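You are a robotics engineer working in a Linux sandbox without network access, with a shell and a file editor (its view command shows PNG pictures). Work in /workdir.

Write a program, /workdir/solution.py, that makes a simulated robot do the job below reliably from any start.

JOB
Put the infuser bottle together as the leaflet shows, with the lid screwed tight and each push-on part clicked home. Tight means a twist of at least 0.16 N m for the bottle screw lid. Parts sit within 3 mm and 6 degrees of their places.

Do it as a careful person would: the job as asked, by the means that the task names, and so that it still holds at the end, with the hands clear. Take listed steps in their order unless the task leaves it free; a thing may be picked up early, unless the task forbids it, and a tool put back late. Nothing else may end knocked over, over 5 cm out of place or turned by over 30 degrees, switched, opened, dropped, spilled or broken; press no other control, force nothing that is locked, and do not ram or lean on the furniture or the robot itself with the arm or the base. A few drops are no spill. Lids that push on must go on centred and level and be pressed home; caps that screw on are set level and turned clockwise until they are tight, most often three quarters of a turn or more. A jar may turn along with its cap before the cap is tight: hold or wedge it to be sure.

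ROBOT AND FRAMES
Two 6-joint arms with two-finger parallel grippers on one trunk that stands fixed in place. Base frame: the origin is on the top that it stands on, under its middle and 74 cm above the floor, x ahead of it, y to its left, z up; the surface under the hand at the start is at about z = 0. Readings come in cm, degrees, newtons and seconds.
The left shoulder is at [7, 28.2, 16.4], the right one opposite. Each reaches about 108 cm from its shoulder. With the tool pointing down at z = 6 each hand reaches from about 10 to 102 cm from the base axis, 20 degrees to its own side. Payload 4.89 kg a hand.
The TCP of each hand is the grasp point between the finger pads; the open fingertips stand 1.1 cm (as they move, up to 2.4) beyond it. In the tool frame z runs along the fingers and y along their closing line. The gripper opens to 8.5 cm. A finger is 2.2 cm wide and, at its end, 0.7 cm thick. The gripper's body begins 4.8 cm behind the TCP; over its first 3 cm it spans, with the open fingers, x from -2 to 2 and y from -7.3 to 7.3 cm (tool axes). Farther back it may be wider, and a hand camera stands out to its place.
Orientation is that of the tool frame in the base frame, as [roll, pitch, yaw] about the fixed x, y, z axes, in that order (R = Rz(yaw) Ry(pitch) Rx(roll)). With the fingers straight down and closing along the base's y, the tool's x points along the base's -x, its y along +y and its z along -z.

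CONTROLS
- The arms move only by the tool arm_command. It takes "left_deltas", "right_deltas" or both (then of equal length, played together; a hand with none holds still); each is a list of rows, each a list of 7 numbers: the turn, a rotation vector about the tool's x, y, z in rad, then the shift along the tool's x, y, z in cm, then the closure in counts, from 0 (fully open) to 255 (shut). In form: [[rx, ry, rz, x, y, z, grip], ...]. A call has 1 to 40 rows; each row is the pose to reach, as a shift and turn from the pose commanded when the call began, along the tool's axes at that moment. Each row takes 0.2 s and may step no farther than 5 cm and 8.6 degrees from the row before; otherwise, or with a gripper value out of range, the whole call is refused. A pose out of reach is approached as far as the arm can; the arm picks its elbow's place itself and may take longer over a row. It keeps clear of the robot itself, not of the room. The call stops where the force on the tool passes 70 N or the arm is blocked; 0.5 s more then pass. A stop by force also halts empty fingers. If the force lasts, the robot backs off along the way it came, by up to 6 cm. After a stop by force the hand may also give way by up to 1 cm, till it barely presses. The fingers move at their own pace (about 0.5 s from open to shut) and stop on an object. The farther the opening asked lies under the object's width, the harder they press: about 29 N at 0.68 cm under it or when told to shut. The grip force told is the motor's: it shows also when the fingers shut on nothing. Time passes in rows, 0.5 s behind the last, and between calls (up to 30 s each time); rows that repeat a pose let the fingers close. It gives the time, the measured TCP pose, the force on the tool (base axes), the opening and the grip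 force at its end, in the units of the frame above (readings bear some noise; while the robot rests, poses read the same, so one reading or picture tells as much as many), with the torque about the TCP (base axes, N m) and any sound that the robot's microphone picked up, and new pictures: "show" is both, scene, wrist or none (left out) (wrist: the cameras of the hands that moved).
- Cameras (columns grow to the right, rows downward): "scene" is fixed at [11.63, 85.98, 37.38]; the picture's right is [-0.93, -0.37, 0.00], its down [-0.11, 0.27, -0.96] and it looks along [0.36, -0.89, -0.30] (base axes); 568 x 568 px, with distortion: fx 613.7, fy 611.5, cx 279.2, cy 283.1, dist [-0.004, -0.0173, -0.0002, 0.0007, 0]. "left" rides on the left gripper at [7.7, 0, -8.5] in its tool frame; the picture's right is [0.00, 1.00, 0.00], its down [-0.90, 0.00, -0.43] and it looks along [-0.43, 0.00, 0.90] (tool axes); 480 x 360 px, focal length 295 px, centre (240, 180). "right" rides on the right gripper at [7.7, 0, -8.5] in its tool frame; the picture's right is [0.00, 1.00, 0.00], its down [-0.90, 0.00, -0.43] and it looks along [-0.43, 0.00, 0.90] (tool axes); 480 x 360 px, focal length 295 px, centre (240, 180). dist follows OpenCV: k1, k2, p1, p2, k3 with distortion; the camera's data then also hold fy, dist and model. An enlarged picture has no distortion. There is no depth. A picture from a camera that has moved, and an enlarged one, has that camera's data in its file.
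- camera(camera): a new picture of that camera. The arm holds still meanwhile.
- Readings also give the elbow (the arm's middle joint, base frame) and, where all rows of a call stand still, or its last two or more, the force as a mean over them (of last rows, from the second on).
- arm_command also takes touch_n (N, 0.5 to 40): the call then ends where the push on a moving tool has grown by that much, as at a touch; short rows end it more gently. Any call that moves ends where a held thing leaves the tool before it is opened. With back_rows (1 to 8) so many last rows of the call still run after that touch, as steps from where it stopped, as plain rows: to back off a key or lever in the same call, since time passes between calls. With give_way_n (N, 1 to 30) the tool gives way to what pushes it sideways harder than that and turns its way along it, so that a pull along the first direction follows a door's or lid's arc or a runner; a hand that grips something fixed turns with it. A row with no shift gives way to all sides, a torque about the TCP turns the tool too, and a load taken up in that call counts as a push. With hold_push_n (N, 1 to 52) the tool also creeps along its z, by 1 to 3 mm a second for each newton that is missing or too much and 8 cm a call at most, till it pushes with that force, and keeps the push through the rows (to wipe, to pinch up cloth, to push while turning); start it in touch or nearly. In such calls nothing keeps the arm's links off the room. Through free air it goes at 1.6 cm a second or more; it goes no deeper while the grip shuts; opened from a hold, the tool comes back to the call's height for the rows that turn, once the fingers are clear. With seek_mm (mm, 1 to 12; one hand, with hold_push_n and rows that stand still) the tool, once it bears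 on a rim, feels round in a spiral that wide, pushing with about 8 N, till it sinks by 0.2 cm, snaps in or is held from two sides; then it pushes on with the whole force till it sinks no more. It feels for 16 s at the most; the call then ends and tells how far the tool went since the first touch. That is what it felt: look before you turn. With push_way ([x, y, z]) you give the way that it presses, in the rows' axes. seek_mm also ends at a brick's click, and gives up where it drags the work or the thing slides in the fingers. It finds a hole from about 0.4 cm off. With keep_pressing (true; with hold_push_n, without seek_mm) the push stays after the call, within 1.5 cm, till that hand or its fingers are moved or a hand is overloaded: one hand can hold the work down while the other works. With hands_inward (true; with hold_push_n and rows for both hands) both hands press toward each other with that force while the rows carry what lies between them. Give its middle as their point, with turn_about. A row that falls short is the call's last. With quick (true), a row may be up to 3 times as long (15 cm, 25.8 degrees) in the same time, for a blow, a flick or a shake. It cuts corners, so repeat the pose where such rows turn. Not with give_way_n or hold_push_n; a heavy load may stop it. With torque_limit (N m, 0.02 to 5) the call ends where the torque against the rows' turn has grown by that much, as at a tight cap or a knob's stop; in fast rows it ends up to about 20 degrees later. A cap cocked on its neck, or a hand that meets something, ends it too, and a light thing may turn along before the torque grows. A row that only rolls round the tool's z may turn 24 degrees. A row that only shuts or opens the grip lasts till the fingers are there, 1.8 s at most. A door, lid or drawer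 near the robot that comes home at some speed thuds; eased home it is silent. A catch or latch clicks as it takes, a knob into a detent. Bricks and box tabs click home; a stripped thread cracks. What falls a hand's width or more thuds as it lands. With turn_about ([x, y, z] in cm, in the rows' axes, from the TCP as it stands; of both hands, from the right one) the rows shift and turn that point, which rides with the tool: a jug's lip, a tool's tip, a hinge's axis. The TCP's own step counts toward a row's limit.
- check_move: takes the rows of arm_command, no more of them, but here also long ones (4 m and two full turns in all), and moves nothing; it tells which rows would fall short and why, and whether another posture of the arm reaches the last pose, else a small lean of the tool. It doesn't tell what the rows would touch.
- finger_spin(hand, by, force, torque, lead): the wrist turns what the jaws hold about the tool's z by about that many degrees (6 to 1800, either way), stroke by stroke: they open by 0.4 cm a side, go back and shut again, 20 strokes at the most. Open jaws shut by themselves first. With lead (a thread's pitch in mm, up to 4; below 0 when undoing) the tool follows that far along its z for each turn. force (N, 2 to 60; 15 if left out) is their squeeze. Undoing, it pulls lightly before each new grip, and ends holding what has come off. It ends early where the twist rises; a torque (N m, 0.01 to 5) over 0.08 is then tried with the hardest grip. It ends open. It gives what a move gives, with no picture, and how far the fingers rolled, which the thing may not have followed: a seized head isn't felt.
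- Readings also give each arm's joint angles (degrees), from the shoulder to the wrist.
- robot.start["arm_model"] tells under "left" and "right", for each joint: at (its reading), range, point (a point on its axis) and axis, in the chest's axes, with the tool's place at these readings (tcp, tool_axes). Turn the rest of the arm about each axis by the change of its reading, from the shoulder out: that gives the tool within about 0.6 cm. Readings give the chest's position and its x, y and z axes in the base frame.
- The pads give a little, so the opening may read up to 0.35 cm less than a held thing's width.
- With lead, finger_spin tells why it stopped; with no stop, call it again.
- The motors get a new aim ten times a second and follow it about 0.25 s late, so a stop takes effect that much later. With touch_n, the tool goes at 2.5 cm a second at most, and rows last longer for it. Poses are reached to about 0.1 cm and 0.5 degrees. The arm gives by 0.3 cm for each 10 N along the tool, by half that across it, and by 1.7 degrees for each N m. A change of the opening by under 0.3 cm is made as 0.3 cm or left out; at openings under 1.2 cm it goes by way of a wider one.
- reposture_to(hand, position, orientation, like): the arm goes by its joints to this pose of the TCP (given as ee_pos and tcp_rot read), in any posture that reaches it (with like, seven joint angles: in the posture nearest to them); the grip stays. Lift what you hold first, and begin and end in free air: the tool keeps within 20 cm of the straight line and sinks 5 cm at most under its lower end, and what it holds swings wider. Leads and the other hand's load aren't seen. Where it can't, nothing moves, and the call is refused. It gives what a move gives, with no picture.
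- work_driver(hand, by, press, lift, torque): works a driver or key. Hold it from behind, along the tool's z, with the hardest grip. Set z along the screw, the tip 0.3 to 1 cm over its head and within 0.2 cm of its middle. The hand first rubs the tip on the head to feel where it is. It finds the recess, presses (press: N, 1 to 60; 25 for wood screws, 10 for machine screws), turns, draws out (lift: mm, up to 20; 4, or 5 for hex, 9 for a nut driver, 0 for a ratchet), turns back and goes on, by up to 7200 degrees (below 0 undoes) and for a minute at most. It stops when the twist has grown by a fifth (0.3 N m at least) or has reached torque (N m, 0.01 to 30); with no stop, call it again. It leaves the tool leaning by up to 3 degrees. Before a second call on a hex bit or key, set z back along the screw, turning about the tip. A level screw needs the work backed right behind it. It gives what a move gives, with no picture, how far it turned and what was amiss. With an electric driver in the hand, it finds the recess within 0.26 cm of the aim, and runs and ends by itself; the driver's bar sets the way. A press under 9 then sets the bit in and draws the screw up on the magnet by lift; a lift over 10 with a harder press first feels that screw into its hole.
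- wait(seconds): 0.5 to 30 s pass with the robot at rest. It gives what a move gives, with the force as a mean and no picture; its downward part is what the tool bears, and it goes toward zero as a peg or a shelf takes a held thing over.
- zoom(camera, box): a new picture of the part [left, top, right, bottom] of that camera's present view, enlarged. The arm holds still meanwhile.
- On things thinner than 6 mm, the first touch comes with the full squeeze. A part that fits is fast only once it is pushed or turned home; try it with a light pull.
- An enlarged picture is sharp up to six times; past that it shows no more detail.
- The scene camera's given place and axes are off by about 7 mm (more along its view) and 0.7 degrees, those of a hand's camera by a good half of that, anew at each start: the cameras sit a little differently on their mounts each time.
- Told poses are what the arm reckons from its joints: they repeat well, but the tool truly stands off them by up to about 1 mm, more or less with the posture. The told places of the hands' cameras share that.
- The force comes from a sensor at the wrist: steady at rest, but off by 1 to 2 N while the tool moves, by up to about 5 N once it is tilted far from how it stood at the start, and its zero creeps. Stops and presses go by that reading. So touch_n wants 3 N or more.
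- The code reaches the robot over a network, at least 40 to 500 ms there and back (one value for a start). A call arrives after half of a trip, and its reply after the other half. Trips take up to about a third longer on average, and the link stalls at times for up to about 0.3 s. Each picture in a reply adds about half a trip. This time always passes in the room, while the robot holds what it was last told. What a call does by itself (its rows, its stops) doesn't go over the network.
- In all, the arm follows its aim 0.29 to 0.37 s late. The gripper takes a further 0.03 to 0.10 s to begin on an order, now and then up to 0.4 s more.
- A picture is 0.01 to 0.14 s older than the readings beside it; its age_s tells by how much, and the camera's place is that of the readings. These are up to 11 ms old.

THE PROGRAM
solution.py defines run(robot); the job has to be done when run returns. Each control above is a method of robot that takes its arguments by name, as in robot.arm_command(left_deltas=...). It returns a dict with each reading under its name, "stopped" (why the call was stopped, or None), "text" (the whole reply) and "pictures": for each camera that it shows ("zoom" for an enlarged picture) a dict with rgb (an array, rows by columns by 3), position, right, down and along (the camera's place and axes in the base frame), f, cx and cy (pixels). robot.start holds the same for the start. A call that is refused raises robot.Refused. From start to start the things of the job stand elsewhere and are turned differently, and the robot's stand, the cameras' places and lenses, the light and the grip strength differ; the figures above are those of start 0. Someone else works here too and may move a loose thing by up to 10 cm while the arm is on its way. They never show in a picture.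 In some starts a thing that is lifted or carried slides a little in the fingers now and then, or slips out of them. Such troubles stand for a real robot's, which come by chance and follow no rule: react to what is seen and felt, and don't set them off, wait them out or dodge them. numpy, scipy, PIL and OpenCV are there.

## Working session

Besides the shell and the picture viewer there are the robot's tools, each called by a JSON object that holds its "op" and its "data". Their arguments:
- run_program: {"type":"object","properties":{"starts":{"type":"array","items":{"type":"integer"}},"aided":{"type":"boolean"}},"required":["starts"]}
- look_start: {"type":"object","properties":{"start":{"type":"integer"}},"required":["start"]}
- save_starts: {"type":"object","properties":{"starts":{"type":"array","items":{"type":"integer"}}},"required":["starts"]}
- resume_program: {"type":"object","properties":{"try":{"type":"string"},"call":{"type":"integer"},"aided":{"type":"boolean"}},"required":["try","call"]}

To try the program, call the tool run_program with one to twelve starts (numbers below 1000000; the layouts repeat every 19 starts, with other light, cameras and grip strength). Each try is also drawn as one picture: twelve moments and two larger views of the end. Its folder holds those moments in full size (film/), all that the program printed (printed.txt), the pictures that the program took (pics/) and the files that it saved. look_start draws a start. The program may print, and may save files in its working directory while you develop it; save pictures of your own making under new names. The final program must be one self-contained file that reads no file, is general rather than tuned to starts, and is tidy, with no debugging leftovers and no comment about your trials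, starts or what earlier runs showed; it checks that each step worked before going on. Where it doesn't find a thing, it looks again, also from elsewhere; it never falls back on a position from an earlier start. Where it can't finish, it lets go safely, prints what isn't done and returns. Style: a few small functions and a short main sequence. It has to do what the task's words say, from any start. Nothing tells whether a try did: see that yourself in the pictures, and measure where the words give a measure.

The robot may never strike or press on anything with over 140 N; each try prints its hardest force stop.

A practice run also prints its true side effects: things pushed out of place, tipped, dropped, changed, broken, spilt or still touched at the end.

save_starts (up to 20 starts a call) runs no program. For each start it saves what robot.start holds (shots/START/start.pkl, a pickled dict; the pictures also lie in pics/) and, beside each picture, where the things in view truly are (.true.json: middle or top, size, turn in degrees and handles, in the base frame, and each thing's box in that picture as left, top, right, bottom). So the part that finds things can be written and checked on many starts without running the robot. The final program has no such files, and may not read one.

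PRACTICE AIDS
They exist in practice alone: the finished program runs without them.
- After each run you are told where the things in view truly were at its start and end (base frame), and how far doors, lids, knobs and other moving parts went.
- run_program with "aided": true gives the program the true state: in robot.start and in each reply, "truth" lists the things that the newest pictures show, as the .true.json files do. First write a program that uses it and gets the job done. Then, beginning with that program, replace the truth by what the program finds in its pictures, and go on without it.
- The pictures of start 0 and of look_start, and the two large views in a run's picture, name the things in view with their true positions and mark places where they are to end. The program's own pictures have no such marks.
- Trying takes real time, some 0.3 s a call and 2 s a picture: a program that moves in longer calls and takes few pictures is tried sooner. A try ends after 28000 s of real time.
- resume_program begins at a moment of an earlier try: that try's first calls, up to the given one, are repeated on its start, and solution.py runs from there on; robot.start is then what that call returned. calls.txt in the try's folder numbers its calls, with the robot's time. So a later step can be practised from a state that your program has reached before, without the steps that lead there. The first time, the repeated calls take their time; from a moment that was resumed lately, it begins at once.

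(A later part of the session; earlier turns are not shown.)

```bash
cd /workdir && ls runs/034_start2/film | head -20; grep -h "cand body" runs/034_start{18,1,2,22,28,32,34}/log.txt | cut -c1-130 | head -50
```

```text
00_0s.png
01_25s.png
02_68s.png
03_120s.png
04_157s.png
05_194s.png
06_272s.png
07_340s.png
08_425s.png
09_544s.png
10_760s.png
11_852s.png
[77 160s]    cand body score 0.16 lik 0.37 [45.17  9.2   8.25] tilt 2.9 err [4.87 2.5  4.75] true tilt 90
[77 160s]    cand body score 0.35 lik 0.85 [40.25  6.8   3.45] tilt 93.8 err [-0.05  0.1  -0.05] true tilt 90 az 87 true yaw 121.0
[77 160s]    cand body score 0.39 lik 0.87 [40.36  6.69  3.28] tilt 92.0 err [ 0.06 -0.01 -0.22] true tilt 90 az -91 true yaw 121.
[77 160s]    cand body score 0.36 lik 0.83 [40.21  6.8   3.51] tilt 95.0 err [-0.09  0.1   0.01] true tilt 90 az 86 true yaw 121.0
[77 160s]    cand body score 0.17 lik 0.35 [45.87  9.13  8.23] tilt 175.9 err [5.57 2.43 4.73] true tilt 90 az 106 true yaw 121.0
[77 160s]    cand body score 0.22 lik 0.34 [35.27  5.05  8.19] tilt 179.5 err [-5.03 -1.65  4.69] true tilt 90 az 11 true yaw 121.
[126 249s]     cand body score 0.27 lik 0.84 [34.97 20.7   8.64] tilt 1.6 err [-0.03  0.2   0.24] true tilt 180
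[126 249s]     cand body score 0.36 lik 0.86 [34.95 20.46  8.1 ] tilt 178.4 err [-0.05 -0.04 -0.3 ] true tilt 180 az -12 true yaw 
[126 249s]     cand body score 0.20 lik 0.32 [35.38 15.02  3.47] tilt 89.4 err [ 0.38 -5.48 -4.93] true tilt 180 az -85 true yaw -
[126 249s]     cand body score 0.15 lik 0.36 [34.9  17.86  3.57] tilt 90.9 err [-0.1  -2.64 -4.83] true tilt 180 az -91 true yaw -
[126 249s]     cand body score 0.16 lik 0.30 [34.54 26.15  3.58] tilt 87.6 err [-0.46  5.65 -4.82] true tilt 180 az 92 true yaw -4
[126 249s]     cand body score 0.16 lik 0.25 [35.5  25.81  3.52] tilt 86.0 err [ 0.5   5.31 -4.88] true tilt 180 az 72 true yaw -4
[126 249s]     cand body score 0.18 lik 0.26 [34.89 25.77  3.56] tilt 97.9 err [-0.11  5.27 -4.84] true tilt 180 az -95 true yaw -
[132 259s]     cand body score 0.19 lik 0.82 [35.03 20.56  8.55] tilt 3.0 err [0.03 0.06 0.15] true tilt 180
[132 259s]     cand body score 0.23 lik 0.87 [34.85 20.69  8.2 ] tilt 178.3 err [-0.15  0.19 -0.2 ] true tilt 180 az -91 true yaw 
[132 259s]     cand body score 0.16 lik 0.34 [40.16 19.35  3.46] tilt 92.5 err [ 5.16 -1.15 -4.94] true tilt 180 az 166 true yaw -
[166 327s]    cand body score 0.24 lik 0.92 [34.3  20.95  3.37] tilt 90.6 err [-0.1  -0.05 -0.13] true tilt 90 az 20 true yaw 110.
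[166 327s]    cand body score 0.20 lik 0.85 [33.92 20.77  3.23] tilt 87.6 err [-0.48 -0.23 -0.27] true tilt 90 az -161 true yaw 11
[166 327s]    cand body score 0.17 lik 0.09 [38.62 17.13  8.42] tilt 172.1 err [ 4.22 -3.87  4.92] true tilt 90 az -6 true yaw 110
[210 425s]    cand body score 0.15 lik 0.08 [32.08 15.95  8.4 ] tilt 1.4 err [-2.32 -5.05  4.9 ] true tilt 90
[210 425s]    cand body score 0.23 lik 0.81 [34.19 21.21  3.22] tilt 93.0 err [-0.21  0.21 -0.28] true tilt 90 az 16 true yaw 110.
[210 425s]    cand body score 0.26 lik 0.85 [34.18 20.89  3.03] tilt 84.6 err [-0.22 -0.11 -0.47] true tilt 90 az -163 true yaw 11
[210 425s]    cand body score 0.17 lik 0.04 [31.66 15.85  8.43] tilt 175.9 err [-2.74 -5.15  4.93] true tilt 90 az 1 true yaw 110.
[216 438s]    cand body score 0.24 lik 0.83 [33.84 20.81  3.35] tilt 91.2 err [-0.56 -0.19 -0.15] true tilt 90 az 20 true yaw 110.
[216 438s]    cand body score 0.21 lik 0.85 [33.89 20.79  3.28] tilt 87.6 err [-0.51 -0.21 -0.22] true tilt 90 az -160 true yaw 11
[222 450s]    cand body score 0.26 lik 0.93 [34.28 20.99  3.46] tilt 91.0 err [-0.12 -0.01 -0.04] true tilt 90 az 20 true yaw 110.
[222 450s]    cand body score 0.19 lik 0.83 [33.89 20.8   3.39] tilt 85.4 err [-0.51 -0.2  -0.11] true tilt 90 az -161 true yaw 11
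[266 547s]    cand body score 0.17 lik 0.10 [31.46 16.56  8.38] tilt 2.5 err [-2.94 -4.44  4.88] true tilt 90
[266 547s]    cand body score 0.25 lik 0.76 [34.23 21.17  3.19] tilt 95.2 err [-0.17  0.17 -0.31] true tilt 90 az 14 true yaw 110.
[266 547s]    cand body score 0.24 lik 0.87 [34.19 20.92  3.12] tilt 83.6 err [-0.21 -0.08 -0.38] true tilt 90 az -162 true yaw 11
[266 547s]    cand body score 0.16 lik 0.06 [31.64 15.72  8.4 ] tilt 177.7 err [-2.76 -5.28  4.9 ] true tilt 90 az -20 true yaw 11
[272 561s]    cand body score 0.18 lik 0.78 [33.96 20.77  3.17] tilt 82.1 err [-0.44 -0.23 -0.33] true tilt 90 az -162 true yaw 11
[272 561s]    cand body score 0.26 lik 0.89 [34.3  20.97  3.42] tilt 90.7 err [-0.1  -0.03 -0.08] true tilt 90 az 20 true yaw 110.
[278 573s]    cand body score 0.27 lik 0.92 [34.26 20.96  3.45] tilt 90.6 err [-0.14 -0.04 -0.05] true tilt 90 az 20 true yaw 110.
[278 573s]    cand body score 0.19 lik 0.80 [33.99 20.74  3.05] tilt 81.5 err [-0.41 -0.26 -0.45] true tilt 90 az -162 true yaw 11
[322 670s]    cand body score 0.16 lik 0.12 [31.73 16.81  8.48] tilt 1.1 err [-2.67 -4.19  4.98] true tilt 90
[322 670s]    cand body score 0.25 lik 0.87 [34.16 20.92  3.05] tilt 84.3 err [-0.24 -0.08 -0.45] true tilt 90 az -162 true yaw 11
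[322 670s]    cand body score 0.25 lik 0.86 [34.24 21.12  3.04] tilt 87.0 err [-0.16  0.12 -0.46] true tilt 90 az 19 true yaw 110.
[322 670s]    cand body score 0.15 lik 0.09 [31.84 15.76  8.36] tilt 178.9 err [-2.56 -5.24  4.86] true tilt 90 az -41 true yaw 11
[328 683s]    cand body score 0.25 lik 0.88 [34.28 20.98  3.42] tilt 90.7 err [-0.12 -0.02 -0.08] true tilt 90 az 20 true yaw 110.
[328 683s]    cand body score 0.17 lik 0.83 [33.89 20.76  3.16] tilt 84.9 err [-0.51 -0.24 -0.34] true tilt 90 az -161 true yaw 11
[334 695s]    cand body score 0.25 lik 0.92 [34.28 20.95  3.45] tilt 90.9 err [-0.12 -0.05 -0.05] true tilt 90 az 20 true yaw 110.
[334 695s]    cand body score 0.19 lik 0.78 [34.03 20.72  3.02] tilt 80.3 err [-0.37 -0.28 -0.48] true tilt 90 az -163 true yaw 11
[378 789s]    cand body score 0.18 lik 0.09 [32.02 16.02  8.38] tilt 1.7 err [-2.38 -4.98  4.88] true tilt 90
[378 789s]    cand body score 0.25 lik 0.73 [34.09 21.17  3.14] tilt 82.9 err [-0.31  0.17 -0.36] true tilt 90 az -167 true yaw 11
[378 789s]    cand body score 0.26 lik 0.79 [34.18 21.2   3.13] tilt 93.8 err [-0.22  0.2  -0.37] true tilt 90 az 15 true yaw 110.
[384 802s]    cand body score 0.21 lik 0.83 [33.86 20.8   3.32] tilt 87.9 err [-0.54 -0.2  -0.18] true tilt 90 az -160 true yaw 11
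[384 802s]    cand body score 0.26 lik 0.89 [34.29 20.98  3.37] tilt 90.9 err [-0.11 -0.02 -0.13] true tilt 90 az 20 true yaw 110.
[77 143s]    cand body score 0.23 lik 0.82 [30.96  1.39  3.39] tilt 87.9 err [ 0.26  0.49 -0.11] true tilt 90 az 62 true yaw -131.
[77 143s]    cand body score 0.31 lik 0.90 [30.72  0.86  3.44] tilt 88.5 err [ 0.02 -0.04 -0.06] true tilt 90 az -117 true yaw -13
```

View /workdir/runs/034_start2/film.png

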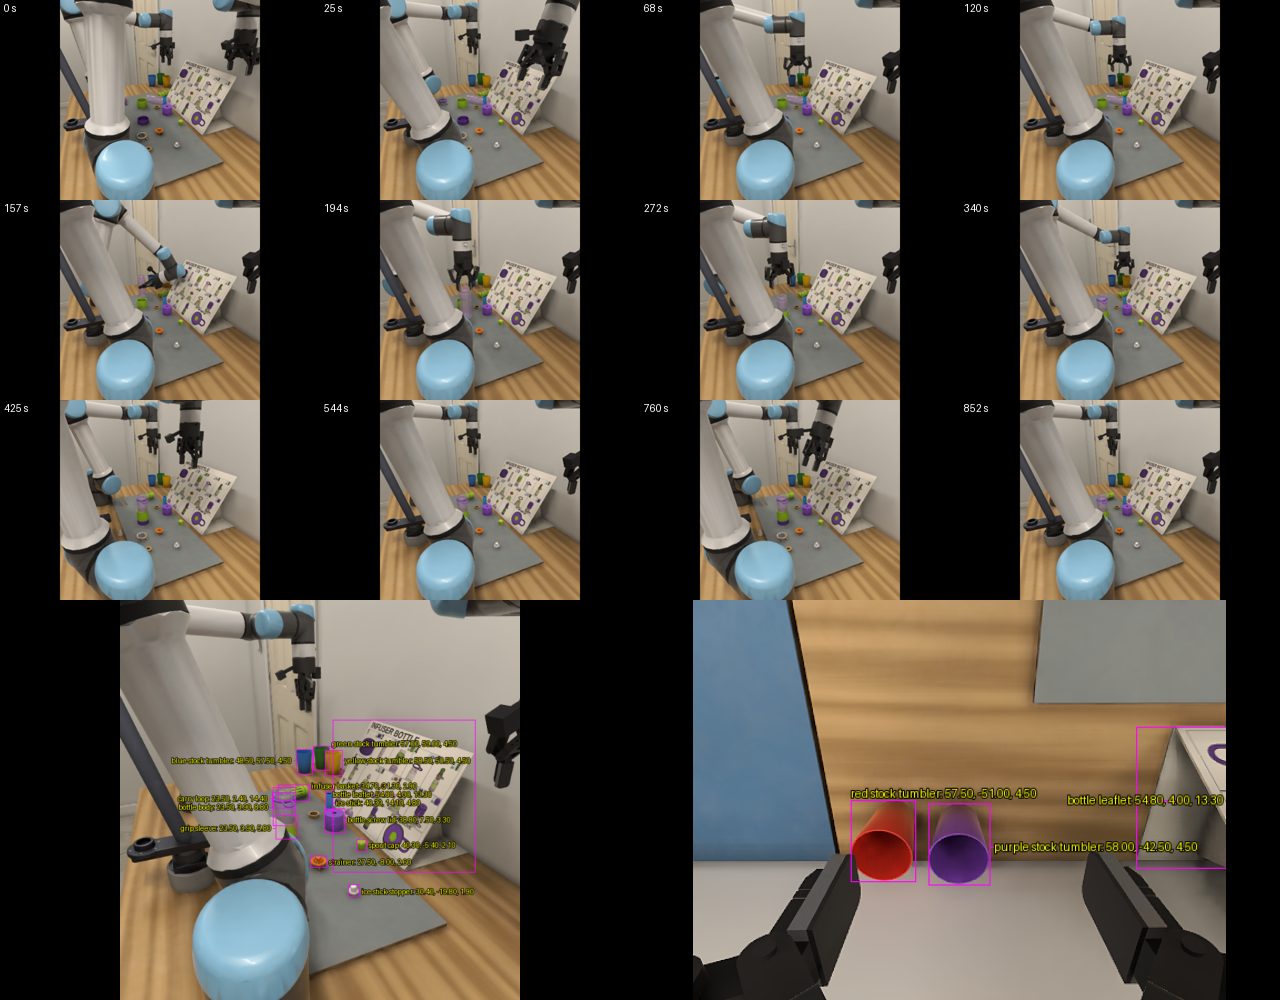

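```bash
cd /workdir && wc -l src/*.py && ls runs | tail -30
```

```text
  159 src/1_kit.py
  212 src/2_sight.py
  117 src/3_find.py
  179 src/4_arm.py
  110 src/5_bench.py
  566 src/6_steps.py
 1343 total
027_start2
027_start3
027_start8
028_start10
029_start8
030_start0
030_start1
030_start10
030_start12
030_start2
030_start6
031_start0
031_start12
031_start3
031_start7
032_start12
033_start0
033_start12
034_start1
034_start10
034_start18
034_start2
034_start22
034_start26
034_start28
034_start32
034_start34
034_start35
034_start36
034_start6
```

```bash
cd /workdir && cat src/1_kit.py src/2_sight.py
```

```text
"""Assembles the infuser bottle. Lengths are in cm, angles in degrees, forces in N."""
from collections import Counter
from itertools import islice, product

import cv2
import numpy as np
from scipy.ndimage import gaussian_filter1d
from scipy.optimize import least_squares
from scipy.spatial import ConvexHull
from scipy.spatial.distance import cdist
from scipy.spatial.transform import Rotation

UP = np.array([0.0, 0.0, 1.0])
BOARD_TOP = 0.9


class Trouble(Exception):
    """A step did not work out."""


def first(count, results):
    """The first so many results that are not empty."""
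    return list(islice(filter(None, results), count))


def unit(v):
    return v / np.linalg.norm(v, axis=-1, keepdims=True)


def turn(vector):
    return cv2.Rodrigues(np.array(vector, float))[0]


def rotation_vector(R):
    return Rotation.from_matrix(R).as_rotvec()


def angle(a, b):
    return np.degrees(np.arccos(np.clip(a @ b, -1, 1)))


def swing(a, b):
    """The shortest rotation that takes direction a to direction b."""
    normal = np.cross(a, b) + [1e-9, 0, 0]
    return turn(unit(normal) * np.radians(angle(a, b)))


def heading(yaw, tilt=90.0):
    yaw, tilt = np.radians([yaw, tilt])
    return np.array([np.cos(yaw) * np.sin(tilt), np.sin(yaw) * np.sin(tilt), np.cos(tilt)])


def azimuth(v):
    return np.degrees(np.arctan2(v[1], v[0]))


def wrapped(degrees):
    return (degrees + 180) % 360 - 180


def pointing(yaw, lean=0.0):
    """Tool axes with the fingers down, then leaning toward the direction yaw. At no lean the camera is behind."""
    return Rotation.from_euler('ZY', [yaw, 180 - lean], degrees=True).as_matrix()


class Pose:
    """Where a round part is: its middle and the direction from its foot to its top."""

    def __init__(self, middle, axis=UP):
        self.middle, self.axis = np.array(middle, float), unit(np.array(axis, float))
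        self.frame = swing(UP, self.axis)
        self.tilt = angle(UP, self.axis)

    def moved(self, R, shift):
        return Pose(R @ self.middle + shift, R @ self.axis)


class Part:
    """A solid of revolution, given by its cross-section as (radius, height) corners."""

    def __init__(self, name, colour, *corners):
        self.name, self.colour = name, colour
        self.radius, self.height = np.max(corners, axis=0)
        self.section = np.array(corners, float) - [0, self.height / 2]
        self.size = np.hypot(self.radius, self.height / 2)
        self.solid = np.zeros((int(self.height * 50) + 4, int(self.radius * 50) + 3), np.uint8)
        cv2.fillPoly(self.solid, [np.int32(np.round(np.array(corners) * 50 + [0, 1]))], 1)
        self.solid = cv2.erode(self.solid, np.ones((3, 3)))
        self.sides = list(zip(self.section, np.roll(self.section, -1, axis=0)))
        self.grain = self.size / 24
        self.skin = np.vstack([circle(r, z, self.grain)[0] for a, b in self.sides
                               for r, z in np.linspace(a, b, int(np.linalg.norm(b - a) / self.grain) + 2)])
        self.pose, self.yaw = None, 0.0

    def rests(self):
        """The ways it can lie on a flat top, as (tilt, height of its middle)."""
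        outline = np.vstack([self.section, self.section * [-1, 1]])
        hull = ConvexHull(outline)
        return sorted((np.degrees(np.arccos(-nz)), -offset) for (nr, nz, offset), ends
                      in zip(hull.equations, outline[hull.simplices])
                      if nr > -1e-6 and np.ptp(ends, axis=0).max() > max(0.45, self.radius / 4, self.height / 5))

    def contains(self, points):
        local = (points - self.pose.middle) @ self.pose.frame
        r, z = np.hypot(local[..., 0], local[..., 1]), local[..., 2] + self.height / 2
        rows, columns = self.solid.shape
        return self.solid[np.clip(z * 50 + 1.5, 0, rows - 1).astype(int),
                          np.minimum(r * 50 + 0.5, columns - 1).astype(int)] > 0

    def distance(self, points):
        """How far the points are from the cylinder that encloses the part."""
        local = (points - self.pose.middle) @ self.pose.frame
        return outside(np.hypot(local[:, 0], local[:, 1]) - self.radius, np.abs(local[:, 2]) - self.height / 2)

    def girth(self, height):
        return np.nonzero(self.solid[int(height * 50) + 1])[0].max() / 25 + 0.04

    def surface(self, pose):
        return self.skin @ pose.frame.T + pose.middle

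    def at(self, height, pose=None):
        """The point of its axis that lies so far from its foot."""
        pose = pose or self.pose
        return pose.middle + pose.axis * (height - self.height / 2)


def circle(radius, z, spacing):
    """Points round the z axis, and their outward directions."""
    a = np.linspace(0, 2 * np.pi, int(2 * np.pi * radius / spacing) + 1, endpoint=False)
    outward = np.column_stack([np.cos(a), np.sin(a), 0 * a])
    return outward * radius + UP * z, outward


def outside(*gaps):
    """Distance from a box-like solid, given how far a point lies beyond each of its faces."""
    gaps = np.array(gaps)
    return np.linalg.norm(np.maximum(gaps, 0), axis=0) + np.minimum(gaps.max(axis=0), 0)


BOOT = Part('boot', 'purple', (0, 0), (2.9, 0), (2.98, .1), (2.98, 2.36), (2.78, 2.36), (2.62, 2.22), (2.62, .4),
            (0, .4))
BODY = Part('body', 'pink', (0, 0), (2.5, 0), (2.6, .1), (2.6, 12.72), (2.18, 12.72), (2.18, 15), (1.97, 15),
            (1.97, 12.5), (2.33, 12.5), (2.33, .4), (0, .4))
SLEEVE = Part('sleeve', 'green', (2.65, 0), (2.96, 0), (2.96, 4.96), (2.65, 4.96))
LOOP = Part('carry loop', 'purple', (2.29, 0), (2.8, 0), (2.8, .6), (2.39, .6), (2.29, .5))
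BASKET = Part('basket', 'green', (0, 0), (1.7, 0), (1.8, .15), (1.8, 8.48), (2.2, 8.48), (2.2, 8.76), (1.83, 8.76),
              (1.83, 9.7), (1.65, 9.7), (1.54, 9.58), (1.54, .43), (0, .43))
STICK = Part('ice stick', 'blue', (0, 0), (1, 0), (1.1, .15), (1.1, 7.68), (.88, 7.68), (.79, 7.6), (.79, 7.02),
             (0, 7.02))
STOPPER = Part('stopper', 'white', (0, 0), (.62, 0), (.73, .1), (.73, .56), (1.1, .56), (1.1, .79), (.6, .79),
               (.6, 1.88), (.5, 1.99), (0, 1.99))
STRAINER = Part('strainer', 'orange', (1.25, 0), (1.45, 0), (1.45, .56), (1.85, .56), (1.85, .76), (.5, .76),
                (.5, 1.61), (.4, 1.71), (0, 1.71), (0, .5), (1.25, .5))
RING = Part('seal ring', 'white', (1.89, 0), (2.22, 0), (2.22, .47), (1.97, .47), (1.89, .4))
LID = Part('lid', 'purple', (2.3, 0), (2.76, 0), (2.76, 4.69), (.7, 4.69), (.58, 4.58), (.58, 4.03), (2.3, 4.03))
SPOUT = Part('spout', 'white', (.34, 0), (.55, 0), (.55, .64), (1.15, .64), (1.15, .86), (.72, .86), (.72, 2.62),
             (.66, 2.69), (.34, 2.69))
CAP = Part('cap', 'green', (.75, 0), (1.15, 0), (1.15, 2.07), (.95, 2.28), (0, 2.28), (0, 1.8), (.75, 1.8))
PARTS = [BOOT, BODY, SLEEVE, LOOP, BASKET, STICK, STOPPER, STRAINER, RING, LID, SPOUT, CAP]


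# ---------------------------------------------------------------- seeing

HUES = {'green': (60, 150), 'blue': (185, 235), 'purple': (250, 300), 'orange': (5, 34), 'wood': (15, 50)}


class View:
    """A picture from a hand's camera, with the hand as it stood."""

    def __init__(self, arm, picture):
        self.arm, self.p, self.R, self.width = arm, arm.p, arm.R, arm.width
        self.f, self.centre = picture['f'], np.array([picture['cx'], picture['cy']]) - 0.5
        self.log = np.log(cv2.GaussianBlur(np.float32(picture['rgb']), (0, 0), 0.7) + 8)
        chroma = self.log - self.log[..., 1:2]
        grey = (np.abs(chroma).max(axis=2) < 0.25) & (self.log[..., 1] > 4.2)
        if grey.mean() > 0.1:
            self.log -= np.median(chroma[grey], axis=0)
        self.masks = {}

    @property
    def eye(self):
        return self.p + self.R @ self.arm.eye

    def project(self, points):
        local = (points - self.eye) @ self.R @ self.arm.lens
        return self.centre + self.f * local[..., :2] / np.maximum(local[..., 2:], 0.1)

    def scale(self, point):
        """Pixels to the centimetre at that point."""
        return self.f / max((point - self.eye) @ self.R @ self.arm.lens[:, 2], 1)

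    def ground(self, pixel, z):
        """The point at height z that the pixel shows."""
        ray = self.R @ self.arm.lens @ [*(pixel - self.centre), self.f]
        return self.eye + ray * (z - self.eye[2]) / min(ray[2], -1e-3)

    def shows(self, points):
        """Which points lie within the picture and not behind the fingers."""
        pixels = self.project(points)
        within = ((pixels > 1) & (pixels < np.array(self.log.shape[1::-1]) - 2)).all(axis=1)
        local = (points - self.p) @ self.R
        ray = self.arm.eye - local
        share = (np.linspace(-1.2, 1.2, 7)[:, None] - local[:, 0]) / (ray[:, 0] + 1e-9)
        _, y, z = (local + share[..., None] * ray).T
        back, out = fingertip(self.width) - z, np.abs(y) - self.width / 2
        finger = (back > -0.08) & (out > -0.08) & (out < np.interp(back, [0.3, 0.6, 3, 5], [0.8, 1.5, 1.6, 4]))
        return within & ~(((finger | (z < -4.5) & (np.abs(y) < 7)) & (share.T > 0) & (share.T < 1)).any(axis=1))

    def mask(self, colour):
        """The pixels that have this colour."""
        if colour not in self.masks:
            red, green, blue = cv2.split(self.log)
            hue, strength, _ = cv2.split(cv2.cvtColor(np.exp(self.log) / 255, cv2.COLOR_RGB2HSV))
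            if colour == 'pink':
                found = ((red + blue) / 2 - green > 0.045) & (strength < 0.4) & (green > 3.9)
            elif colour == 'grey':
                found = (strength < 0.2) & (green > 3.7)
            elif colour == 'white':
                small = cv2.resize(np.uint8(self.log * 40), None, fx=60 / self.f, fy=60 / self.f)
                around = cv2.resize(cv2.medianBlur(small, 13), green.shape[::-1]) / 40
                found = (strength < 0.25) & (blue - around[..., 2] > 0.14)
            else:
                low, high = HUES[colour]
                found = (hue > low) & (hue < high) & (strength > (0.68 if colour == 'orange' else 0.3))
            self.masks[colour] = np.float32(found)
        return self.masks[colour]


def fingertip(width):
    """How far the fingertips stand beyond the TCP at this opening."""
    return np.sqrt(5.715 ** 2 - (width / 2 - 0.6) ** 2) - 3.265


def sample(image, pixels):
    return cv2.remap(image, np.float32(pixels), None, cv2.INTER_LINEAR, borderMode=cv2.BORDER_REPLICATE)


def hidden(points, eye, part):
    """Which points the part hides from the eye."""
    rays = unit(eye - points)
    nearest = ((part.pose.middle - points) * rays).sum(axis=1)
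    miss = np.linalg.norm(points + rays * nearest[:, None] - part.pose.middle, axis=1)
    result = (miss < part.size) & (nearest > -part.size)
    steps = np.maximum(nearest[result, None] + np.arange(-part.size, part.size, 0.1), 0.05)
    result[result] = part.contains(points[result, None] + rays[result, None] * steps[..., None]).any(axis=1)
    return result


def edges(part, view):
    """Points on the edges and outlines of the part that the view shows, their directions and weights."""
    eye = (view.eye - part.pose.middle) @ part.pose.frame
    normals = unit(np.array([[b[1] - a[1], a[0] - b[0]] for a, b in part.sides]))
    pieces = []
    for (a, b), normal, before in zip(part.sides, normals, np.roll(normals, 1, axis=0)):
        if a[0] > 0:
            points, outward = circle(*a, part.grain)
            facing = sum(((outward * n[0] + UP * n[1]) * (eye - points)).sum(axis=1) > 0 for n in (normal, before))
            pieces.append((points, np.cross(UP, outward), np.array([0, 1, 0.4])[facing]))
        cosine = (normal @ a - normal[1] * eye[2]) / max(normal[0] * np.hypot(*eye[:2]), 1e-6)
        if normal[0] > 0.1 and abs(cosine) < 1:
            line = np.linspace(a, b, int(np.linalg.norm(b - a) / part.grain) + 3)[1:-1]
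            for side in (-1, 1):
                outward = heading(azimuth(eye) + side * np.degrees(np.arccos(cosine)))
                plane = np.array([outward, UP])
                pieces.append((line @ plane, np.tile(unit(b - a) @ plane, (len(line), 1)), np.ones(len(line))))
    points, tangents, weights = (np.concatenate(column) for column in zip(*pieces))
    points, tangents = points @ part.pose.frame.T + part.pose.middle, tangents @ part.pose.frame.T
    keep = (weights > 0) & view.shows(points)
    for other in PARTS:
        if other.pose and (other is part or other is not BODY):
            keep[keep] = ~hidden(points[keep], view.eye, other)
    return points[keep], tangents[keep], weights[keep]


def evidence(part, view, reach):
    """Across each expected edge: how much the picture looks like one, and how a pose change moves it."""
    points, tangents, weights = edges(part, view)
    if len(points) < 20:
        return None
    scale = view.scale(part.pose.middle)
    pixels = view.project(points)
    along = unit(view.project(points + 0.01 * tangents) - pixels)
    across = along[:, ::-1] * [-1, 1]
    gradient = np.stack([((view.project(points + 0.01 * e) - pixels) * across).sum(axis=1) * 100 / scale
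                         for e in np.eye(3)], axis=1)
    motion = np.hstack([gradient, np.cross(points - part.pose.middle, gradient)])
    step = reach / 30 * scale
    spots = pixels[:, None] + across[:, None] * np.arange(-30, 31)[:, None] * step
    blur = max(0.8, step)
    image, offset = cv2.GaussianBlur(view.log, (0, 0), blur), across[:, None] * blur * 1.5
    contrast = np.linalg.norm(sample(image, spots + offset) - sample(image, spots - offset), axis=2)
    strength = contrast ** 2 / (contrast ** 2 + 0.12 ** 2)
    peaks = contrast >= cv2.dilate(contrast, np.ones((1, 2 * int(blur / step) + 1)))
    if part.colour != 'pink':
        mask = view.mask('grey' if part.colour == 'white' else part.colour)
        strength *= np.maximum(sample(mask, spots + offset * 1.5), sample(mask, spots - offset * 1.5))
    return strength * peaks, motion, weights / weights.sum(), np.full(len(points), 1 / scale)


def fit(part, views, doubt):
    """Moves the part's pose onto the edges in the views and returns the share of them that is found.

    The rows of doubt are the shifts and turns (rad) by which the pose may be off.
    """
    doubt = np.array(doubt, float)
    start, change = part.pose, np.zeros(len(doubt))
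    spread = np.linalg.norm(doubt * np.repeat([1, part.size], 3), axis=1).max()
    draws = np.random.default_rng(0).normal(size=(900, len(doubt)))
    draws[0] = 0
    for share in (1, 0.5, 0.2, 0.08, 0):
        reach = max(2.5 * spread * share, 0.25)
        tables = [table for table in (evidence(part, view, reach) for view in views) if table]
        if not tables:
            part.pose = start
            return 0.0
        peaks, motion, weights, pixel = (np.concatenate(column) for column in zip(*tables))
        motion, offsets = motion @ doubt.T, np.linspace(-reach, reach, 61)
        step = np.zeros(len(doubt))
        if spread * share > 0.03:
            near = cv2.GaussianBlur(peaks, (15, 1), 2.5)[::3]
            columns = np.clip(draws * share @ motion[::3].T / reach * 30 + 30.5, 0, 60).astype(int)
            votes = np.minimum(near[np.arange(len(near)), columns], 0.16) @ weights[::3]
            step = draws[np.argmax(votes * (1 - 0.01 * ((change + draws * share) ** 2).sum(axis=1)))] * share
        for width in np.geomspace(reach / 8, reach / 16, 6):
            width = np.maximum(width, 0.8 * pixel)[:, None]
            match = peaks * np.exp(-0.5 * ((offsets - (motion @ step)[:, None]) / width) ** 2)
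            found = match.max(axis=1)
            target = match @ offsets / (match.sum(axis=1) + 1e-9)
            weighted = motion.T * weights * found * 10 / width[:, 0] ** 2
            step = np.linalg.solve(weighted @ motion + np.eye(len(doubt)), weighted @ target - change)
        change += step
        part.pose = Pose(start.middle + change @ doubt[:, :3], turn(change @ doubt[:, 3:]) @ start.axis)
    return found @ weights / len(tables)


def refit(part, views, *doubts):
    """Fits the part once for each doubt and keeps the best result, with a bias toward the earlier ones."""
    start, results = part.pose, []
    for rank, doubt in enumerate(doubts):
        part.pose = start
        score = fit(part, views, doubt)
        results.append((score * 0.83 ** rank, score, part.pose))
    _, score, part.pose = max(results, key=lambda result: result[0])
    return score


def loosely(side, height, tilt):
    """Doubt about a pose: to the sides, in height and in its direction."""
    return np.diag([side, side, height, *np.radians([tilt] * 3)])


def fit_mount(arm, views):
    """Finds how the camera sits on the hand from views of the boot on the board; tells whether they agree."""
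    guess, sightings = BOOT.pose, []
    for view in views:
        BOOT.pose = guess
        if fit(BOOT, [view], loosely(0.5, 0.5, 0)) > 0.3:
            sightings.append((view, (BOOT.pose.middle - view.eye) @ view.R @ arm.lens))

    def misses(x):
        middle, result = np.array([*x[6:], BOARD_TOP + BOOT.height / 2]), [x[:3] / 0.4, x[3:6] / 0.01]
        for view, seen in sightings:
            miss = ((middle - view.p) @ view.R - arm.eye - x[:3]) @ arm.lens @ turn(x[3:6]) - seen
            result.append((miss - 0.75 * unit(seen) * (miss @ unit(seen))) / 0.025)
        return np.concatenate(result)

    best = least_squares(misses, [0] * 6 + [*guess.middle[:2]], loss='soft_l1', x_scale='jac')
    BOOT.pose = Pose([*best.x[6:], BOARD_TOP + BOOT.height / 2])
    arm.eye, arm.lens = arm.eye + best.x[:3], arm.lens @ turn(best.x[3:6])
    return len(sightings) >= 4 and np.abs(best.fun).max() < 5
```

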